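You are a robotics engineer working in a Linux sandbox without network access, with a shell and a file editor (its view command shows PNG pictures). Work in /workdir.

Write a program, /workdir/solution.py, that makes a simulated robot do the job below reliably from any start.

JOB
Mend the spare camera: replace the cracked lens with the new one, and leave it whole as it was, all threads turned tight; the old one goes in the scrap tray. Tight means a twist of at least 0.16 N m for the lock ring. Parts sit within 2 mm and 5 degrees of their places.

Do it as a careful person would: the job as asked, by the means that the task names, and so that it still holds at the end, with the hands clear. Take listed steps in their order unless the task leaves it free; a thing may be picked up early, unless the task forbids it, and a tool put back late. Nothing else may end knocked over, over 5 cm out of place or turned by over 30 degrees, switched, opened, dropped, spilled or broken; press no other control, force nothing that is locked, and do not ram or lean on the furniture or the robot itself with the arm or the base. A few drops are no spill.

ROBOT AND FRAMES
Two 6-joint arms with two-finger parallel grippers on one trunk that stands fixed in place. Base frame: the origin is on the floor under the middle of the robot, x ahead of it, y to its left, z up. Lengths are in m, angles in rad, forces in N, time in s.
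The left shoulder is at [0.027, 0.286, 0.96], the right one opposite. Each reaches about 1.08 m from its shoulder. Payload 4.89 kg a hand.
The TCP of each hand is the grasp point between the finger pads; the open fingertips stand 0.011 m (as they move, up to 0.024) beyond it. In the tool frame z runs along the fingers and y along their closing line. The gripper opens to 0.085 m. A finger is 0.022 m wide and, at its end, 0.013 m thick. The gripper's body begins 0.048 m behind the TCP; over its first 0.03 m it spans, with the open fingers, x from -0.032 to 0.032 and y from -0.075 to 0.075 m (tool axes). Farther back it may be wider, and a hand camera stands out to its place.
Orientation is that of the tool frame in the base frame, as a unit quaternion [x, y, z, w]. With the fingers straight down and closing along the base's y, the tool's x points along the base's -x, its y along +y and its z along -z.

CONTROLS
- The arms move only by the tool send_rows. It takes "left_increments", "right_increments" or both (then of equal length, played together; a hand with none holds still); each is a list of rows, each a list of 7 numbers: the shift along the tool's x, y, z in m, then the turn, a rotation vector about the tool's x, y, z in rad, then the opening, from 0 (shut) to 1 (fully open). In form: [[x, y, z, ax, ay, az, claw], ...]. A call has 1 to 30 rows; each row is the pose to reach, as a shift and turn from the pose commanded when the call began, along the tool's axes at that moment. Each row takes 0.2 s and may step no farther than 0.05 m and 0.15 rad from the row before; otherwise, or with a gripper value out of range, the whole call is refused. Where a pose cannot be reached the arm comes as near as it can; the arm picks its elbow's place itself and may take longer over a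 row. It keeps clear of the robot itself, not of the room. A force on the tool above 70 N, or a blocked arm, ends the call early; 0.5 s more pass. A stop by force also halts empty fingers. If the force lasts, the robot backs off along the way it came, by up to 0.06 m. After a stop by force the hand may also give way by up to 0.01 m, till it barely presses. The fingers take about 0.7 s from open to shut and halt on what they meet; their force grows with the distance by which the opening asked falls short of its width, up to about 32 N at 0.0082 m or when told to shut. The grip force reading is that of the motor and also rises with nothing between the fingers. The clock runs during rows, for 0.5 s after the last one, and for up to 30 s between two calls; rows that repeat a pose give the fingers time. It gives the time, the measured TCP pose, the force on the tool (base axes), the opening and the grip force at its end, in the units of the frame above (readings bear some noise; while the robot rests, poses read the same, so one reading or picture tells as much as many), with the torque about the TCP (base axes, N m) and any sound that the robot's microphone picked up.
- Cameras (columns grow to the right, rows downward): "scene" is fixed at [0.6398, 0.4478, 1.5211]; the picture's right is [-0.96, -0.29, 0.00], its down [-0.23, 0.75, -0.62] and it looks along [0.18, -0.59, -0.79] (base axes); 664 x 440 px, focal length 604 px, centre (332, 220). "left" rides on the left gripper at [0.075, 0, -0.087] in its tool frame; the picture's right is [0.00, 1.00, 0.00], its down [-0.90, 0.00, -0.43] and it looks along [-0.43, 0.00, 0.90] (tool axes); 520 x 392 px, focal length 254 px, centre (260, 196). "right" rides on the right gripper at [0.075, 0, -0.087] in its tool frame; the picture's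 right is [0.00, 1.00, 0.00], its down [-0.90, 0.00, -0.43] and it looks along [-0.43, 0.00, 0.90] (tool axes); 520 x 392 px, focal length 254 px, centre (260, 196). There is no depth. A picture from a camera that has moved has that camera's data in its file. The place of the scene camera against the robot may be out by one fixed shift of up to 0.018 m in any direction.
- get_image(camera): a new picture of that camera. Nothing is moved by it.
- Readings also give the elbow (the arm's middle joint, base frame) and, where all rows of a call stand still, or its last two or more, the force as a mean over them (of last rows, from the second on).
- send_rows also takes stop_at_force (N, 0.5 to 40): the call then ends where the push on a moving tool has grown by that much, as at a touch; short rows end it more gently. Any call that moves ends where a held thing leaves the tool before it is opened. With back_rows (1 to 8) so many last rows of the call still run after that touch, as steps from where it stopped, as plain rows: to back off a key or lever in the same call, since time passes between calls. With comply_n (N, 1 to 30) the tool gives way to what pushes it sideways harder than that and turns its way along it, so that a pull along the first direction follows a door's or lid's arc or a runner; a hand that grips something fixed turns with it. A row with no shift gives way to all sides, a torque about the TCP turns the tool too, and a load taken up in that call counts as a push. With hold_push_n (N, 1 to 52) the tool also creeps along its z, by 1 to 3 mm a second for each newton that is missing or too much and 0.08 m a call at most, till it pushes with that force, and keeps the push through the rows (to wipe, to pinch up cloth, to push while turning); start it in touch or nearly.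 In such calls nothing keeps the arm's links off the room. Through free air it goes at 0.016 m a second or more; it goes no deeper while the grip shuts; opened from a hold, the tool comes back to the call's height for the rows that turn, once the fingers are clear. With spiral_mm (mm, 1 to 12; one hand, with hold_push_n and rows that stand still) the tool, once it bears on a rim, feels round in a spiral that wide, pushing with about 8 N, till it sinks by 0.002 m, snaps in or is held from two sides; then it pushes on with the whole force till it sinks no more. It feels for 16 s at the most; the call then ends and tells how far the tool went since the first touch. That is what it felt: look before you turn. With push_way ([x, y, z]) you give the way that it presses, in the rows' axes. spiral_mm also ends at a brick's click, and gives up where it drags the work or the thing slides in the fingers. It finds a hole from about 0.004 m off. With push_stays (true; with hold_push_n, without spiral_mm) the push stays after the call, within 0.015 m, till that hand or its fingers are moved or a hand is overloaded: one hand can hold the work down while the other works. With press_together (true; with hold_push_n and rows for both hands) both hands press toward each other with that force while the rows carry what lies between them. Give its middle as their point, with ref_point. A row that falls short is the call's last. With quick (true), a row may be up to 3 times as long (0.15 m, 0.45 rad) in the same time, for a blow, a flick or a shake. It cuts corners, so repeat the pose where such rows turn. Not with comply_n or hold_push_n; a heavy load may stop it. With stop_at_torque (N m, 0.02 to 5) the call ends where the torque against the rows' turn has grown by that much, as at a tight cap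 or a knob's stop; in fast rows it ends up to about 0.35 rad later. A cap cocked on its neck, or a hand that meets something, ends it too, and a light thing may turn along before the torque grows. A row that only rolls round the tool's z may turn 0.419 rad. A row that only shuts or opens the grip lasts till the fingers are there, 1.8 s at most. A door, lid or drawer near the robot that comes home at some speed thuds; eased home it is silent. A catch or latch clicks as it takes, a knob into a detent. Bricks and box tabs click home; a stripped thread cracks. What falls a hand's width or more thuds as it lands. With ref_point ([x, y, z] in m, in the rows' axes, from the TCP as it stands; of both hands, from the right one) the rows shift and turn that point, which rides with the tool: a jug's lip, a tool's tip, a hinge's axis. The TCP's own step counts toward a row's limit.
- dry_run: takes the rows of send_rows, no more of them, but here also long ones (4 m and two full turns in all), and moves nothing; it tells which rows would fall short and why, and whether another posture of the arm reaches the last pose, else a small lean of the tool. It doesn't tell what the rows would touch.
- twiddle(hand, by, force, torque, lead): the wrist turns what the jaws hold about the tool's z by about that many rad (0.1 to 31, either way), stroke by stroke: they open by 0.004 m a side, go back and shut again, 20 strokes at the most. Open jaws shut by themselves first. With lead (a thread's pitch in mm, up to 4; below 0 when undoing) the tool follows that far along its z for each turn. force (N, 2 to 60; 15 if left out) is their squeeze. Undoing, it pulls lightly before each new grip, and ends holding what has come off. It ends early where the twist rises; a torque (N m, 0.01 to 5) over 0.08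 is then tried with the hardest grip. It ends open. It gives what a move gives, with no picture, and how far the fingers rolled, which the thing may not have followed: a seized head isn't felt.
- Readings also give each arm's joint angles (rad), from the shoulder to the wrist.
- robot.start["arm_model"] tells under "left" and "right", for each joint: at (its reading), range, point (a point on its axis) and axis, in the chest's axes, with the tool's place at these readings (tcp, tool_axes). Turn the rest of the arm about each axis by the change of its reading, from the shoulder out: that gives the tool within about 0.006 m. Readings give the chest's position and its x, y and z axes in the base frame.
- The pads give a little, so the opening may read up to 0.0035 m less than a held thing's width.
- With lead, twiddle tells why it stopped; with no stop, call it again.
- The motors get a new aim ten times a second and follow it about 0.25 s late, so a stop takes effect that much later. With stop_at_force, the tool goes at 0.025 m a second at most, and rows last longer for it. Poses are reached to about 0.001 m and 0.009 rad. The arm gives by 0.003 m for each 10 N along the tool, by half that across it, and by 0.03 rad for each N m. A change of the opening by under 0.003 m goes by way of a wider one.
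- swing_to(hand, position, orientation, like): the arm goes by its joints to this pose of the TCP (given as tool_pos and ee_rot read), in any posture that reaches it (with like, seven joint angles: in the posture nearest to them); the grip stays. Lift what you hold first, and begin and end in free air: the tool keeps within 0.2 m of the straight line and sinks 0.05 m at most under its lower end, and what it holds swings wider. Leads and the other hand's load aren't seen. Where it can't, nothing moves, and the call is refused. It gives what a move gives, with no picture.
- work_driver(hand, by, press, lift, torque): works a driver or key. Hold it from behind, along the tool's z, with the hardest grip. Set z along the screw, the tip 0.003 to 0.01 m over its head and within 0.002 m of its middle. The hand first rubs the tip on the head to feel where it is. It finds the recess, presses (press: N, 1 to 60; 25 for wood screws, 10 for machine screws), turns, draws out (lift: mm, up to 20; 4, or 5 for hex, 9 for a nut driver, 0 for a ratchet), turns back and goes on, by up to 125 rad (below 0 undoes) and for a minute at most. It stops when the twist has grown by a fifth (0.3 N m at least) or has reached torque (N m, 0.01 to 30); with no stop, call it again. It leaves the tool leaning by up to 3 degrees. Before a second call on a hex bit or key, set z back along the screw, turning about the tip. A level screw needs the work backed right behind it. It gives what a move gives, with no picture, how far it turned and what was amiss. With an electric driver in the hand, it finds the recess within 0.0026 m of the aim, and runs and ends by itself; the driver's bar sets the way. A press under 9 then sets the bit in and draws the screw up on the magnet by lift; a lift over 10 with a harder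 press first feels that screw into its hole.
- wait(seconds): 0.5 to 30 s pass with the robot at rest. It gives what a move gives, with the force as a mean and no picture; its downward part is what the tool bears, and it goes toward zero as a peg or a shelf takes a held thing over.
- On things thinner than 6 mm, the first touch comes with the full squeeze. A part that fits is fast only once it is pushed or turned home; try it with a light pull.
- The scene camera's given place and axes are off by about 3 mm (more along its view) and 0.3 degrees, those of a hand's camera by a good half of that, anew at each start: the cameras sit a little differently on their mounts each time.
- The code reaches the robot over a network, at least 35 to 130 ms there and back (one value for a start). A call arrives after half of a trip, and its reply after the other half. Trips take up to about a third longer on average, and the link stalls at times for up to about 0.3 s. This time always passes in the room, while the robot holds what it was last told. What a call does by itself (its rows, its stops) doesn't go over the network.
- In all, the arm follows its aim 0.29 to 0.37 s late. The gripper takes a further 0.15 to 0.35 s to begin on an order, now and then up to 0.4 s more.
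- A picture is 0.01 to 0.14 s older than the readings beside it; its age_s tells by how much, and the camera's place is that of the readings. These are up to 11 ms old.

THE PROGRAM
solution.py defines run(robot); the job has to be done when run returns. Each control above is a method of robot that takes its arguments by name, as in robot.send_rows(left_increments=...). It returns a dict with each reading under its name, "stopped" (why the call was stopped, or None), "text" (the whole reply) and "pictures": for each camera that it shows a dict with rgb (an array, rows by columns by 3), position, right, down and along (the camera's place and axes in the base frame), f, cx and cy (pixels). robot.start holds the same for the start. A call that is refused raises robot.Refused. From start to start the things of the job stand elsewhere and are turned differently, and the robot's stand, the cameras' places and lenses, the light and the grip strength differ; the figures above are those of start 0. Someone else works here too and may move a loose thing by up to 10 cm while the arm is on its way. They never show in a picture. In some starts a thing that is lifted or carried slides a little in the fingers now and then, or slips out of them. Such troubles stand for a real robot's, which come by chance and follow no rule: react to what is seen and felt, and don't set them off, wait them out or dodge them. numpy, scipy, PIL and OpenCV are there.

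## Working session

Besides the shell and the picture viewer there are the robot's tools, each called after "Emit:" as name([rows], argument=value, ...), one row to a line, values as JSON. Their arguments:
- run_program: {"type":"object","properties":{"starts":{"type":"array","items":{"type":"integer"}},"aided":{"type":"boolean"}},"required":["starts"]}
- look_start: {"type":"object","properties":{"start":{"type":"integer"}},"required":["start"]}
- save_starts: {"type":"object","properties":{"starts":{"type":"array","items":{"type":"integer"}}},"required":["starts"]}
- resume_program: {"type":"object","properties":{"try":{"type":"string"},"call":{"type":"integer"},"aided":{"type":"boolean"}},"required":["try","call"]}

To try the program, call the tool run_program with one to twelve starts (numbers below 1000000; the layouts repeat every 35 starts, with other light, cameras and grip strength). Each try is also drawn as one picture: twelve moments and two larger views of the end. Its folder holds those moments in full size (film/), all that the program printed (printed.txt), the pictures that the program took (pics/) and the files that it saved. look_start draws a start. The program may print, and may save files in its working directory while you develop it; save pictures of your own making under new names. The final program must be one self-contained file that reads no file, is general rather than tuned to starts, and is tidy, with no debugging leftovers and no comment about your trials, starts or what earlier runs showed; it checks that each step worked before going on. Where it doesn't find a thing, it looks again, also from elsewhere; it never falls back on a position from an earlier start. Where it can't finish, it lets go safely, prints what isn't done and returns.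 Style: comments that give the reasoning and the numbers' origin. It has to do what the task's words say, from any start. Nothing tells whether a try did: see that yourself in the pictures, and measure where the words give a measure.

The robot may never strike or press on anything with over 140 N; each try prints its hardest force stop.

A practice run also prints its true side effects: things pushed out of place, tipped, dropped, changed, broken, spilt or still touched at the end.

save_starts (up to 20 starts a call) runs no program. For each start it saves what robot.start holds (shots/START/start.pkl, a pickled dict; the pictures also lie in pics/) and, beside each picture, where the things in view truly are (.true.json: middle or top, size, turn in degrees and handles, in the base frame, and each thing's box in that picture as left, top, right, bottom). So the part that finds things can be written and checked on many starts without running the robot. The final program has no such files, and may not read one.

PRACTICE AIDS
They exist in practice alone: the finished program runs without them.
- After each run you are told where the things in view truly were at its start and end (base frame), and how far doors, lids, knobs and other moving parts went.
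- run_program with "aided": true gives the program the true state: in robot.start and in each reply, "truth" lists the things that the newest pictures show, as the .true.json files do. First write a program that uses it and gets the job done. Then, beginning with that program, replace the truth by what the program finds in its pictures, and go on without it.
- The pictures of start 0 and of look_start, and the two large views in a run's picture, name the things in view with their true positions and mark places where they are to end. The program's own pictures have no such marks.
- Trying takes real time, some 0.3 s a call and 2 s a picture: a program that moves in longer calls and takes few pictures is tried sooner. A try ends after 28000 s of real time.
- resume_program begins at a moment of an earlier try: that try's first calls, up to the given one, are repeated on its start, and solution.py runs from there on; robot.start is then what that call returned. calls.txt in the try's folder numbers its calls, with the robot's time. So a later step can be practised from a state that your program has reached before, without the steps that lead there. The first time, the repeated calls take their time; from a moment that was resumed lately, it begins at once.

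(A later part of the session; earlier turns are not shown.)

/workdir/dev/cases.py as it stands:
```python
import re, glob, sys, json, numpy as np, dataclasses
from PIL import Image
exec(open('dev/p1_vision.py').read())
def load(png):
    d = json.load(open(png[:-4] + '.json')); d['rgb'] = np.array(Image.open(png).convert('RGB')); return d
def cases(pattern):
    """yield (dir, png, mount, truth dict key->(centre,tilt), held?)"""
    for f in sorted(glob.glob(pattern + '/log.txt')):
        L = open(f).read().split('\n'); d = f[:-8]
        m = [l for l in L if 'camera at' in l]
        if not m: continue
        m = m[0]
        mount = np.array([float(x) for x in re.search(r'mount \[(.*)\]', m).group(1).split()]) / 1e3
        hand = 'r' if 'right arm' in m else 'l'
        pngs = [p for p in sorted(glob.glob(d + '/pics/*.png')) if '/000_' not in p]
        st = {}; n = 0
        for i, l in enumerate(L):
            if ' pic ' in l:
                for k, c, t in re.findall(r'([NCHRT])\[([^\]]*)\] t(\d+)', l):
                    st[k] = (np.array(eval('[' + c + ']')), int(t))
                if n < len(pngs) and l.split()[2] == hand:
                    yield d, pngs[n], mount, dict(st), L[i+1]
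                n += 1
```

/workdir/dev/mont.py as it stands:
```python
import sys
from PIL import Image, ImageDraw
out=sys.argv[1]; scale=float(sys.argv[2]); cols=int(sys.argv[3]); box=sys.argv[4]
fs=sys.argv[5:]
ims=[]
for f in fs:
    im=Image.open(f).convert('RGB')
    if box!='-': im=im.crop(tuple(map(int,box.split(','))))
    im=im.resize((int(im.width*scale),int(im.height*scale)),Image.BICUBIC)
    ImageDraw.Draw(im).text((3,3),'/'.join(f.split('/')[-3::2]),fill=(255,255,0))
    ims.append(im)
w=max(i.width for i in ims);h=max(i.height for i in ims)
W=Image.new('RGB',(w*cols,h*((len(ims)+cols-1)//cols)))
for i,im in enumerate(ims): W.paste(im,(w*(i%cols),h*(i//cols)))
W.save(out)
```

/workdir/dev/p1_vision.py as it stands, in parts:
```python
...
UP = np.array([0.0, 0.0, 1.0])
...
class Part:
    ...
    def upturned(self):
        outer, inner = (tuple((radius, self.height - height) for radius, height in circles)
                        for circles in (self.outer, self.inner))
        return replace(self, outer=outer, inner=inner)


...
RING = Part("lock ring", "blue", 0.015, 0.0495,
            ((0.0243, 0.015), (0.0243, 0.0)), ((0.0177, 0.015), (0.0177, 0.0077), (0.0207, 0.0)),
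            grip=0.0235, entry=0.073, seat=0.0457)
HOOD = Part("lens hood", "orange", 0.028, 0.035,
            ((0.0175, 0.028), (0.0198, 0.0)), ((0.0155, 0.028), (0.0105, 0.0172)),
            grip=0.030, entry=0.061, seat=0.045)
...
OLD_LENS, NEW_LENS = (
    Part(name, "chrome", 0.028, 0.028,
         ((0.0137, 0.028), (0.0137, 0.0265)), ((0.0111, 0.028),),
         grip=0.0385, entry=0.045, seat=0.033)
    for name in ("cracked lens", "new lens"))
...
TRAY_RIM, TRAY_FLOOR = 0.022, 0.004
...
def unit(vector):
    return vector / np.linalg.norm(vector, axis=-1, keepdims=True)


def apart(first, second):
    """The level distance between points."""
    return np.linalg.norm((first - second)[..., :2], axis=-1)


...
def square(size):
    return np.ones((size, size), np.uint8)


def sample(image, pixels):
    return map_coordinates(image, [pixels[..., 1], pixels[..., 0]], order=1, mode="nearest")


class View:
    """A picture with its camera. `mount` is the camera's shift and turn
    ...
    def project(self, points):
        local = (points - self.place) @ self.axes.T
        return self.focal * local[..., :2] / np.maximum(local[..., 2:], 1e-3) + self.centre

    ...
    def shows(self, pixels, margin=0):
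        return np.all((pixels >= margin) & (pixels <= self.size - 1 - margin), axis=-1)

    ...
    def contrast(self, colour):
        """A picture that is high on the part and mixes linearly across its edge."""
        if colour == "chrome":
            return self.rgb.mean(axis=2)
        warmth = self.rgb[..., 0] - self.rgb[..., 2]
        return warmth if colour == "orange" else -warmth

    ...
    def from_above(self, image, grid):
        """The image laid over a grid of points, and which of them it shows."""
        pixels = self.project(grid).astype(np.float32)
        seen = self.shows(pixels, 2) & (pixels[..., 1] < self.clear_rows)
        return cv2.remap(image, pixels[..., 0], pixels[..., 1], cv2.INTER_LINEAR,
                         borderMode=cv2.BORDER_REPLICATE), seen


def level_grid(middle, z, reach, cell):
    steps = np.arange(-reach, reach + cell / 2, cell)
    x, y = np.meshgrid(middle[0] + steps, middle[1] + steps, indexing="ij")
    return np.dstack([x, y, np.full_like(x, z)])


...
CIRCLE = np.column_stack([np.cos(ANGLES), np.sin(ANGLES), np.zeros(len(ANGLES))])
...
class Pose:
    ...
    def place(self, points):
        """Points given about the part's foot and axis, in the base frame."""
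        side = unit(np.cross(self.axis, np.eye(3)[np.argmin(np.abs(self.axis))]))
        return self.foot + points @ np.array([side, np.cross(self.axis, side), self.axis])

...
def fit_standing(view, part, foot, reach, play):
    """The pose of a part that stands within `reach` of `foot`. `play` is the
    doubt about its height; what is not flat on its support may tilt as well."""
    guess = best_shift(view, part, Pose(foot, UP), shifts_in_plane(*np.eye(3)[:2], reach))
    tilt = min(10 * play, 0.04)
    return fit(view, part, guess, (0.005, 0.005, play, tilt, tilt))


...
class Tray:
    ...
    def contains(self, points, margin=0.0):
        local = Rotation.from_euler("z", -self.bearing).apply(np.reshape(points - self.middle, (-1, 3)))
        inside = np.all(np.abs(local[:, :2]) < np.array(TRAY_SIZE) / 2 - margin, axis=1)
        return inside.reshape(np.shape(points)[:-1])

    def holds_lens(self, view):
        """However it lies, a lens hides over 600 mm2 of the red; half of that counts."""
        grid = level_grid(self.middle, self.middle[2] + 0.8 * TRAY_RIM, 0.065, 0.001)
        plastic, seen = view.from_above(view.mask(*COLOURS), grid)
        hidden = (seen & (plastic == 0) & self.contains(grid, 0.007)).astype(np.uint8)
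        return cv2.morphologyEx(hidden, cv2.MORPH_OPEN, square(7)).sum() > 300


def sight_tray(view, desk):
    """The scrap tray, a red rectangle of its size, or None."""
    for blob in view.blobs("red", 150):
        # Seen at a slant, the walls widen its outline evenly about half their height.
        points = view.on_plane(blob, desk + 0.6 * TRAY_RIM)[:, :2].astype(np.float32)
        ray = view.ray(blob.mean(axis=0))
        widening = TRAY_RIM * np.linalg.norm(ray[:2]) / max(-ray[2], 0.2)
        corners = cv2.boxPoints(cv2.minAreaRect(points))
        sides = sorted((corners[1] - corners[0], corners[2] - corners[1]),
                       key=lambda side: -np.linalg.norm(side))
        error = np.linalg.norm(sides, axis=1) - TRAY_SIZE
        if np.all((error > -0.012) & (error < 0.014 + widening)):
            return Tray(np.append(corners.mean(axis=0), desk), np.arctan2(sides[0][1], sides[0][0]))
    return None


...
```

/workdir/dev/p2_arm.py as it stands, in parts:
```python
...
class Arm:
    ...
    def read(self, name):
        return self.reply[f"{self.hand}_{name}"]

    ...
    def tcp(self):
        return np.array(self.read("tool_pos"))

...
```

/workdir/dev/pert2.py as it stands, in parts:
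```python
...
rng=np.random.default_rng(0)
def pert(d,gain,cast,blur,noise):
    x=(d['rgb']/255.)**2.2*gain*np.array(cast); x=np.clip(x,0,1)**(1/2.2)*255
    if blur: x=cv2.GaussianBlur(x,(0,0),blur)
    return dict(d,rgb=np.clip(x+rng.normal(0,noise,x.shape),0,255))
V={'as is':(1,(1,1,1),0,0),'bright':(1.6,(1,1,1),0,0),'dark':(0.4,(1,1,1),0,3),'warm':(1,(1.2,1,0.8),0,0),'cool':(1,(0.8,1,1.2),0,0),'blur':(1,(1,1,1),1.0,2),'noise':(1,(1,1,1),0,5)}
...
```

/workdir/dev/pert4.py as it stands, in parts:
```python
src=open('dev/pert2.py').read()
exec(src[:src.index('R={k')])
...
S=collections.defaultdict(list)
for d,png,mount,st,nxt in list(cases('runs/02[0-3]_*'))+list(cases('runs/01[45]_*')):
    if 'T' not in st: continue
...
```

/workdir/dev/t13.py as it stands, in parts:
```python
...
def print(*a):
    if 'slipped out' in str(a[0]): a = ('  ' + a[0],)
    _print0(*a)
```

View /workdir/dev/m.png

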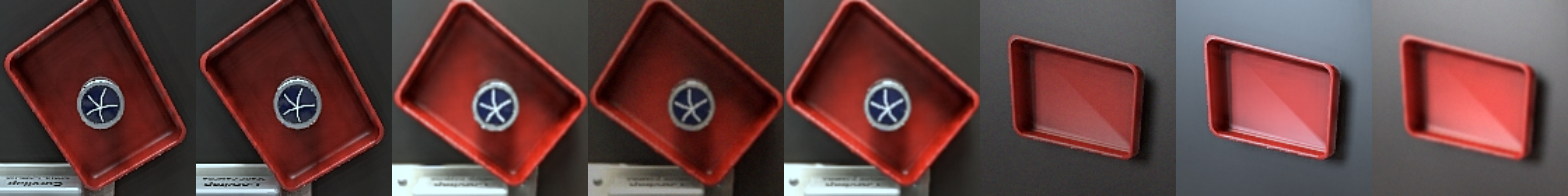

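```bash
cd /workdir && cat > dev/pert5.py <<'E'
src=open('dev/pert2.py').read()
exec(src[:src.index('R={k')])
import collections
S=collections.defaultdict(list)
items=[]
for d,png,mount,st,nxt in list(cases('runs/02[0-3]_*'))+list(cases('runs/01[45]_*')):
    if 'T' not in st: continue
    pic=load(png); v=View(pic,mount,228)
    c=st['T'][0]; px=v.project(c+0.065*CIRCLE)
    if not (v.shows(px).all() and px[:,1].max()<228) or v.place[2]<0.96: continue
    items.append((png,mount,bool('C' in st and apart(st['C'][0],c)<0.04 and st['C'][0][2]<0.78)))
for f in glob.glob('runs/02[458]_*/log.txt'):
    if 'Done: see that' in open(f).read():
        items.append((sorted(glob.glob(f[:-8]+'/pics/*t.png'))[-1],np.zeros(6),'last'))
for png,mount,inside in items:
    pic=load(png)
    for name in ('as is','dark','cool','warm','blur','bright'):
        v=View(pert(pic,*V[name]),mount,228)
        t=sight_tray(v,0.75)
        if not t: continue
        grid = level_grid(t.middle, t.middle[2] + 0.8 * TRAY_RIM, 0.065, 0.001)
        rgb, seen = v.from_above(v.rgb, grid)
        res=[]
        for k in (1.25,1.35,1.5,1.7):
            hidden = seen & t.contains(grid, 0.007) & (rgb[...,0] < k*rgb[...,1:].max(axis=2))
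            res.append(int(cv2.morphologyEx(np.uint8(hidden), cv2.MORPH_OPEN, square(7)).sum()))
        S[(name,str(inside))].append(res)
for k,r in sorted(S.items()):
    r=np.array(r); print(k,len(r),r.max(0) if k[1]=='False' else r.min(0))
E
python3 dev/pert5.py
```

```text
('as is', 'False') 236 [  0   0   0 107]
('as is', 'True') 77 [486 560 639 693]
('as is', 'last') 23 [520 601 704 754]
('blur', 'False') 236 [  0   0   0 106]
('blur', 'True') 77 [465 542 628 713]
('blur', 'last') 23 [521 616 721 783]
('bright', 'False') 236 [  0   0 288 887]
('bright', 'True') 77 [490 563 640 696]
('bright', 'last') 23 [521 601 704 754]
('cool', 'False') 236 [   0    0  334 1124]
('cool', 'True') 77 [605 640 692 722]
('cool', 'last') 23 [678 732 750 773]
('dark', 'False') 236 [  0   0   0 102]
('dark', 'True') 77 [430 542 640 697]
('dark', 'last') 23 [381 599 707 752]
('warm', 'False') 236 [0 0 0 0]
('warm', 'True') 77 [  0 461 571 647]
('warm', 'last') 23 [153 497 634 744]
```

```bash
cd /workdir && python3 - <<'E'
p='dev/p1_vision.py'; s=open(p).read()
old=s[s.index('        """However it lies, a lens hides over 600'):s.index('def sight_tray')]
s=s.replace(old,'''        """However it lies, a lens hides about 500 mm2 of the red; half of that counts.
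        Even under glare the tray is half as bright again in red as in the other colours."""
        grid = level_grid(self.middle, self.middle[2] + 0.8 * TRAY_RIM, 0.065, 0.001)
        rgb, seen = view.from_above(view.rgb, grid)
        hidden = seen & self.contains(grid, 0.007) & (rgb[..., 0] < 1.35 * rgb[..., 1:].max(axis=2))
        return cv2.morphologyEx(np.uint8(hidden), cv2.MORPH_OPEN, square(7)).sum() > 250


''')
open(p,'w').write(s)
E
cat > dev/pert6.py <<'E'
src=open('dev/pert2.py').read()
exec(src[:src.index('R={k')])
import collections
V.pop('noise'); V['noise']=(1,(1,1,1),0,3)
P={'N':NEW_LENS,'H':HOOD,'R':RING}
S=collections.defaultdict(list)
for d,png,mount,st,nxt in list(cases('runs/02[0-2]_*')):
    pic=load(png); v=View(pic,mount,228)
    ax=v.given_axes; y=ax[0]; z=unit(-0.43*ax[1]+0.9*ax[2]); x=np.cross(y,z); tcp=v.given_place-(0.075*x-0.087*z)
    for k,part in P.items():
        if k not in st or st[k][1]>3: continue
        foot=st[k][0]-UP*part.height/2
        if foot[2]>0.753 or apart(foot,tcp)>0.006: continue
        foot[2]=0.75; h=tcp[2]-0.75
        kind='hover' if abs(h-part.height-0.032)<0.003 else 'grip' if abs(h-part.grip)<0.005 else 'after' if abs(h-0.11)<0.003 else None
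        if not kind: continue
        for name in V:
            v=View(pert(pic,*V[name]),mount,228)
            q=fit_standing(v,part,foot+rng.normal(size=3)*[0.001,0.001,0],0.005,0.00005)
            if k=='N':
                g,r=(np.median(sample(v.contrast("chrome"), v.project(q.place(CIRCLE * radius + UP * NEW_LENS.height)))) for radius in (0.009,0.0125))
                m=0.7-g/r
            else: m=q.quality-fit_standing(v,part.upturned(),foot,0.005,0.00005).quality
            S[(kind,k,name)].append((q.quality,m,apart(q.foot,foot)*1e3))
for kk in sorted({x[:2] for x in S}):
    print(kk,len(S[kk+('as is',)]),' | '.join('%s q%.2f m%.2f e%.1f'%(n,a[:,0].min(),a[:,1].min(),a[:,2].max()) for n in V for a in [np.array(S[kk+(n,)])]))
E
python3 dev/pert6.py & python3 dev/pert.py; wait
```

```text
('held', 'C') as is 5/5 q0.55 xy6.7 z3.9 | bright 5/5 q0.71 xy9.9 z4.6 | dark 5/5 q0.47 xy5.2 z3.0 | warm 5/5 q0.55 xy6.7 z3.9 | cool 5/5 q0.55 xy6.7 z3.9 | blur 5/5 q0.56 xy6.6 z3.7
('held', 'H') as is 18/18 q0.76 xy2.6 z3.6 | bright 18/18 q0.74 xy3.5 z4.7 | dark 18/18 q0.68 xy2.7 z4.2 | warm 18/18 q0.75 xy2.5 z3.7 | cool 18/18 q0.75 xy3.4 z5.0 | blur 18/18 q0.73 xy2.6 z4.3
('held', 'N') as is 18/18 q0.00 xy5.5 z1.9 | bright 18/18 q0.00 xy5.5 z1.9 | dark 18/18 q0.00 xy5.6 z1.9 | warm 18/18 q0.00 xy5.5 z1.9 | cool 18/18 q0.00 xy5.5 z1.9 | blur 18/18 q0.00 xy5.6 z2.1
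('held', 'R') as is 18/18 q0.88 xy1.5 z2.6 | bright 18/18 q0.89 xy1.5 z2.5 | dark 18/18 q0.77 xy1.5 z2.6 | warm 18/18 q0.73 xy1.5 z2.6 | cool 18/18 q0.90 xy1.5 z2.6 | blur 18/18 q0.81 xy1.5 z2.7
('on', 'H') as is 18/18 q0.96 xy1.4 z2.5 | bright 18/18 q0.80 xy1.8 z2.4 | dark 18/18 q0.87 xy1.3 z2.4 | warm 18/18 q0.94 xy1.6 z2.5 | cool 18/18 q0.79 xy1.5 z2.7 | blur 18/18 q0.94 xy1.4 z2.5
('on', 'N') as is 18/18 q0.81 xy1.1 z1.5 | bright 18/18 q0.76 xy1.0 z1.3 | dark 18/18 q0.81 xy1.1 z1.5 | warm 18/18 q0.81 xy1.1 z1.5 | cool 18/18 q0.81 xy1.1 z1.5 | blur 18/18 q0.85 xy1.2 z2.0
('on', 'R') as is 18/18 q0.66 xy0.7 z1.4 | bright 18/18 q0.35 xy1.3 z1.9 | dark 18/18 q0.36 xy0.7 z1.5 | warm 18/18 q0.28 xy0.8 z1.6 | cool 18/18 q0.68 xy0.8 z1.1 | blur 18/18 q0.64 xy0.8 z1.3
('poses', 'H') as is 18/18 q0.88 xy1.3 z0.0 | bright 18/18 q0.63 xy1.4 z0.0 | dark 18/18 q0.86 xy1.3 z0.0 | warm 18/18 q0.88 xy1.3 z0.0 | cool 18/18 q0.77 xy1.3 z0.0 | blur 18/18 q0.92 xy1.2 z0.0
('poses', 'N') as is 18/18 q0.88 xy1.2 z0.0 | bright 18/18 q0.90 xy1.1 z0.0 | dark 18/18 q0.88 xy1.2 z0.0 | warm 18/18 q0.88 xy1.2 z0.0 | cool 18/18 q0.88 xy1.2 z0.0 | blur 18/18 q0.90 xy1.3 z0.0
('poses', 'R') as is 18/18 q0.55 xy3.5 z0.0 | bright 18/18 q0.48 xy3.0 z0.0 | dark 18/18 q0.52 xy3.5 z0.0 | warm 18/18 q0.53 xy3.5 z0.0 | cool 18/18 q0.56 xy3.4 z0.0 | blur 18/18 q0.54 xy3.4 z0.0
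('after', 'H') 29 as is q0.75 m0.31 e1.4 | bright q0.64 m0.16 e1.6 | dark q0.77 m0.34 e1.3 | warm q0.81 m0.37 e1.4 | cool q0.66 m0.21 e1.3 | blur q0.77 m0.33 e1.6 | noise q0.82 m0.34 e1.5
('after', 'R') 30 as is q0.95 m0.31 e1.4 | bright q0.78 m0.29 e1.4 | dark q0.83 m0.26 e1.4 | warm q0.88 m0.31 e1.5 | cool q0.94 m0.33 e1.4 | blur q0.92 m0.36 e1.4 | noise q0.92 m0.29 e1.4
('grip', 'H') 31 as is q0.88 m0.54 e1.3 | bright q0.71 m0.41 e1.5 | dark q0.81 m0.46 e1.3 | warm q0.88 m0.54 e1.3 | cool q0.71 m0.44 e1.3 | blur q0.88 m0.54 e1.3 | noise q0.83 m0.51 e1.3
('grip', 'N') 31 as is q0.74 m0.23 e1.2 | bright q0.72 m0.12 e1.3 | dark q0.73 m0.24 e1.2 | warm q0.74 m0.22 e1.2 | cool q0.74 m0.22 e1.2 | blur q0.82 m0.21 e1.1 | noise q0.75 m0.23 e1.3
('grip', 'R') 30 as is q0.91 m0.37 e1.2 | bright q0.92 m0.37 e1.2 | dark q0.82 m0.30 e1.3 | warm q0.83 m0.35 e1.2 | cool q0.92 m0.38 e1.2 | blur q0.84 m0.33 e1.1 | noise q0.86 m0.31 e1.1
('hover', 'H') 31 as is q0.83 m0.35 e1.4 | bright q0.70 m0.38 e1.6 | dark q0.80 m0.37 e1.4 | warm q0.83 m0.37 e1.4 | cool q0.71 m0.43 e1.4 | blur q0.89 m0.50 e1.3 | noise q0.82 m0.35 e1.4
('hover', 'N') 25 as is q0.84 m0.24 e1.8 | bright q0.86 m0.14 e1.9 | dark q0.84 m0.24 e1.8 | warm q0.84 m0.23 e1.8 | cool q0.84 m0.23 e1.8 | blur q0.83 m0.21 e2.0 | noise q0.84 m0.24 e1.8
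('hover', 'R') 29 as is q0.91 m0.37 e1.1 | bright q0.88 m0.36 e1.1 | dark q0.83 m0.29 e1.1 | warm q0.85 m0.31 e1.1 | cool q0.91 m0.36 e1.1 | blur q0.88 m0.35 e1.1 | noise q0.87 m0.32 e1.1
```

```bash
cd /workdir && for k in "lock ring" "lens hood" "new lens"; do echo "$k"; grep -H "^  poses $k" runs/02[0-2]_*/log.txt | sed 's/runs\///; s/\/log.txt.*\], \([0-9.]*\))\]$/ \1/' | grep -v poses | sort -k2 -n | head -6 | tr '\n' ';'; echo; done; grep -H "^  on camera" runs/02[0-28]_*/log.txt | awk '{print $NF, $0}' | sort -n | head -12 | cut -c1-120
```

```text
lock ring
021_start41 0.57;021_start41 0.57;021_start41 0.58;021_start41 0.59;021_start41 0.59;021_start41 0.61;
lens hood
022_start54 0.82;022_start48 0.84;021_start41 0.86;022_start56 0.86;021_start42 0.89;021_start38 0.91;
new lens
022_start41 0.89;020_start13 0.9;020_start13 0.9;020_start6 0.9;021_start37 0.9;020_start6 0.91;
0.0 runs/022_start41/log.txt:  on camera lock ring [0. 0. 0.] 0.0 0.0
0.0 runs/022_start41/log.txt:  on camera lock ring [0. 0. 0.] 0.0 0.0
0.0 runs/028_start75/log.txt:  on camera lock ring [0. 0. 0.] 0.0 0.0
0.0 runs/028_start75/log.txt:  on camera lock ring [0. 0. 0.] 0.0 0.0
0.0 runs/028_start75/log.txt:  on camera lock ring [0. 0. 0.] 0.0 0.0
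0.0 runs/028_start75/log.txt:  on camera lock ring [0. 0. 0.] 0.0 0.0
0.0 runs/028_start75/log.txt:  on camera lock ring [0. 0. 0.] 0.0 0.0
0.0 runs/028_start75/log.txt:  on camera lock ring [0. 0. 0.] 0.0 0.0
0.0 runs/028_start75/log.txt:  on camera lock ring [0. 0. 0.] 0.0 0.0
0.0 runs/028_start75/log.txt:  on camera lock ring [0. 0. 0.] 0.0 0.0
0.0 runs/028_start75/log.txt:  on camera lock ring [0. 0. 0.] 0.0 0.0
0.0 runs/028_start75/log.txt:  on camera lock ring [0. 0. 0.] 0.0 0.0
```

```bash
cd /workdir && grep -n -B14 -A8 "on camera lock ring \[0. 0. 0.\]" runs/022_start41/log.txt | cut -c1-170 | head -50; grep -H "^  on camera" runs/02[0-28]_*/log.txt | awk '$NF>0.2{print $NF, $0}' | sort -n | head -8 | cut -c1-120; R=runs/022_start41/pics; python3 dev/mont.py dev/m.png 2 3 130,130,390,350 $(ls $R/*right.png | tail -6)
```

```text
151-#124 se r t322 885.8,-140.2,835.1 F-3,-1,1 w49.1 push3.0 
152-  lip 5 3.6
153-#125 se r t324 885.6,-140.0,833.8 F-4,-1,2 w49.1 push3.0 
154-#126 se r t325 886.0,-140.3,836.0 F-5,0,-1 w49.1  
155-#127 se r t328 886.9,-140.5,859.5 F-1,-1,-1 w49.1 sf12 
156-#128 se r t330 841.9,-268.1,858.7 F-0,-1,1 w49.1  
157-#129 pic r N[0.881,-0.14,0.799] t8 y28.0 H[0.883,-0.14,0.811] t6 y-89.0 R[0.841,-0.268,0.844] t2 y-99.0 rel[-0.9,0.1,-14.7]
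158-  held lock ring [-0.2 -0.5 -0.6] [-0.031  0.007  0.999] 0.99
159-#130 se r t334 841.9,-267.1,786.1 F-0,1,-0 w49.1 sf3.0 
160-#131 se r t337 842.0,-267.5,772.5 F0,0,0 w49.1 sf3.0 row 10: TOUCH
161-#132 se r t338 842.0,-267.5,772.4 F1,0,0 w63.6  
162-#133 se r t341 841.6,-266.9,857.9 F1,-0,-0 w63.6  
163-#134 se r t343 880.0,-138.9,857.7 F1,-1,0 w63.6  
164-#135 pic r R[0.842,-0.267,0.757] t0 y-99.0
165:  on camera lock ring [0. 0. 0.] 0.0 0.0
166-#136 se r t347 880.4,-140.3,859.2 F0,-0,-0 w63.6  
167-#137 pic r 
168:  on camera lock ring [0. 0. 0.] 0.0 0.0
169-#138 se r t350 880.4,-140.4,858.9 F0,0,-1 w63.6  
170-#139 pic r 
171-  on camera lens hood [ 2.9 -0.2 -0.8] 0.151 0.9
172-#140 se r t354 880.3,-140.1,859.0 F1,1,0 w63.6  
173-#141 pic r 
174-  on camera lens hood [ 1.6  0.7 -0.1] 0.1 0.94
175-#142 se r t357 875.9,-267.6,909.3 F-0,-0,-1 w85.1  
176-#143 pic r 
0.21 runs/022_start48/log.txt:  on camera new lens [-0.1 -0.   9.2] 0.176 0.21
0.21 runs/028_start76/log.txt:  on camera new lens [-0.3 -0.2  1.2] 0.002 0.21
0.36 runs/021_start41/log.txt:  on camera lock ring [-0.6 -0.1  0.1] 0.017 0.36
0.38 runs/021_start41/log.txt:  on camera lock ring [-0.3 -0.  -0.3] 0.025 0.38
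0.38 runs/021_start41/log.txt:  on camera lock ring [-0.4  0.  -0.2] 0.023 0.38
0.38 runs/021_start41/log.txt:  on camera lock ring [-0.6 -0.  -0.3] 0.027 0.38
0.38 runs/021_start41/log.txt:  on camera lock ring [-0.6 -0.1  0. ] 0.033 0.38
0.38 runs/021_start41/log.txt:  on camera lock ring [-0.9  0.1 -0. ] 0.017 0.38
```

View /workdir/dev/m.png

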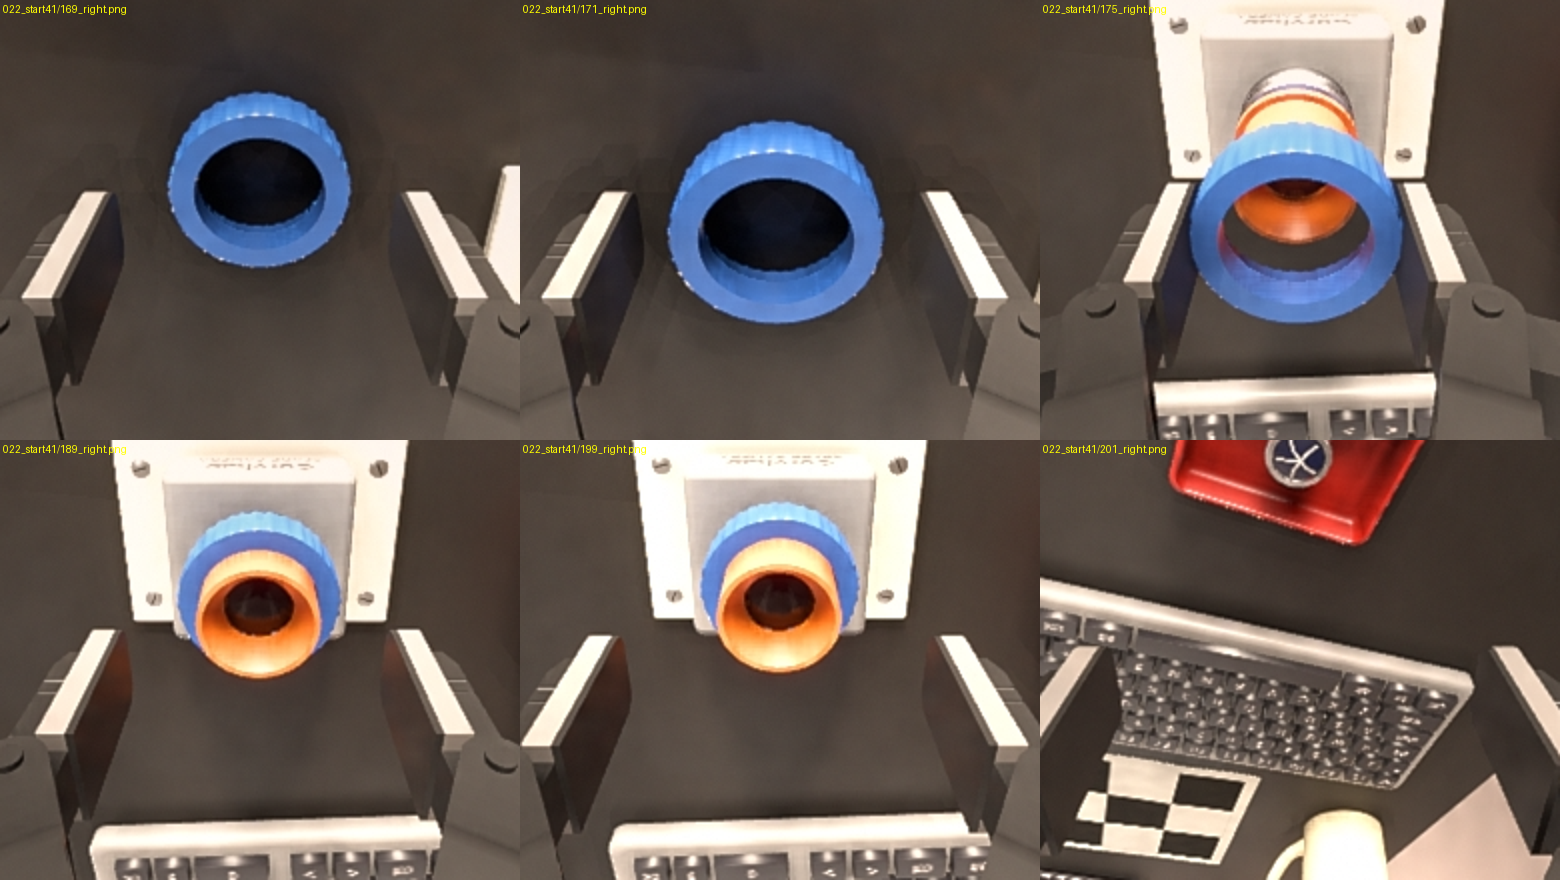

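```bash
cd /workdir && python3 - <<'E'
import glob,re,collections
C=collections.Counter()
for f in sorted(glob.glob('runs/02[0-8]_start*/log.txt')):
    L=open(f).read().split('\n'); tries=[]
    for i,l in enumerate(L):
        if l.startswith('  lip'):
            _,k,v=l.split()
            if k=='0': tries.append([])
            tries[-1].append(float(v))
    for t in tries:
        ok=t[-1]>4.5; C[(len(t),ok)]+=1
        if not ok or len(t)==6: print(f.split('/')[1],t)
print(sorted(C.items()))
E
sed -n 136,156p runs/022_start41/log.txt | cut -c1-150
```

```text
021_start45 [0.5, 0.4, 4.5]
022_start41 [2.0, 2.8, 3.1, 2.9, 2.0, 3.6]
024_start60 [2.7, 3.5, 3.5, 3.4, 4.3, 7.1]
025_start58 [1.7, 1.7, 1.9, 3.1, 4.4, 5.9]
026_start58 [1.9, 3.4, 3.4, 3.2, 4.4, 6.1]
026_start58 [0.6, 1.3, 1.1, 1.4, 4.5, 7.1]
028_start79 [2.4, 3.2, 3.3, 2.6, 1.9, 4.2]
[((1, True), 1), ((2, True), 4), ((3, False), 1), ((3, True), 26), ((4, True), 22), ((5, True), 8), ((6, False), 2), ((6, True), 4)]
#115 se r t303 841.7,-268.5,858.6 F0,1,-0 w49.1  
#116 se r t305 880.7,-140.0,859.2 F0,-1,0 w49.1  
#117 pic r R[0.88,-0.14,0.844] t0 y-99.0 rel[-0.7,0.0,-15.2]
  held lock ring [ 0.  -0.3 -0.7] [0.002 0.002 1.   ] 0.8
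#118 se r t307 876.9,-140.8,843.8 F0,-0,-1 w49.1 sf3.0 
#119 se r t310 877.0,-141.0,836.4 F0,0,0 w49.1 sf2 row 10: TOUCH
  lip 0 2.0
#120 se r t312 878.2,-140.7,835.6 F-1,-0,3 w49.1 push3.0 
  lip 1 2.8
#121 se r t315 880.8,-140.3,835.3 F-2,0,2 w49.1 push3.0 
  lip 2 3.1
#122 se r t317 881.5,-140.1,835.5 F-4,1,3 w49.1 push3.0 
  lip 3 2.9
#123 se r t319 884.5,-139.7,836.6 F-6,0,5 w49.1 push3.0 
  lip 4 2.0
#124 se r t322 885.8,-140.2,835.1 F-3,-1,1 w49.1 push3.0 
  lip 5 3.6
#125 se r t324 885.6,-140.0,833.8 F-4,-1,2 w49.1 push3.0 
#126 se r t325 886.0,-140.3,836.0 F-5,0,-1 w49.1  
#127 se r t328 886.9,-140.5,859.5 F-1,-1,-1 w49.1 sf12 
#128 se r t330 841.9,-268.1,858.7 F-0,-1,1 w49.1  
```

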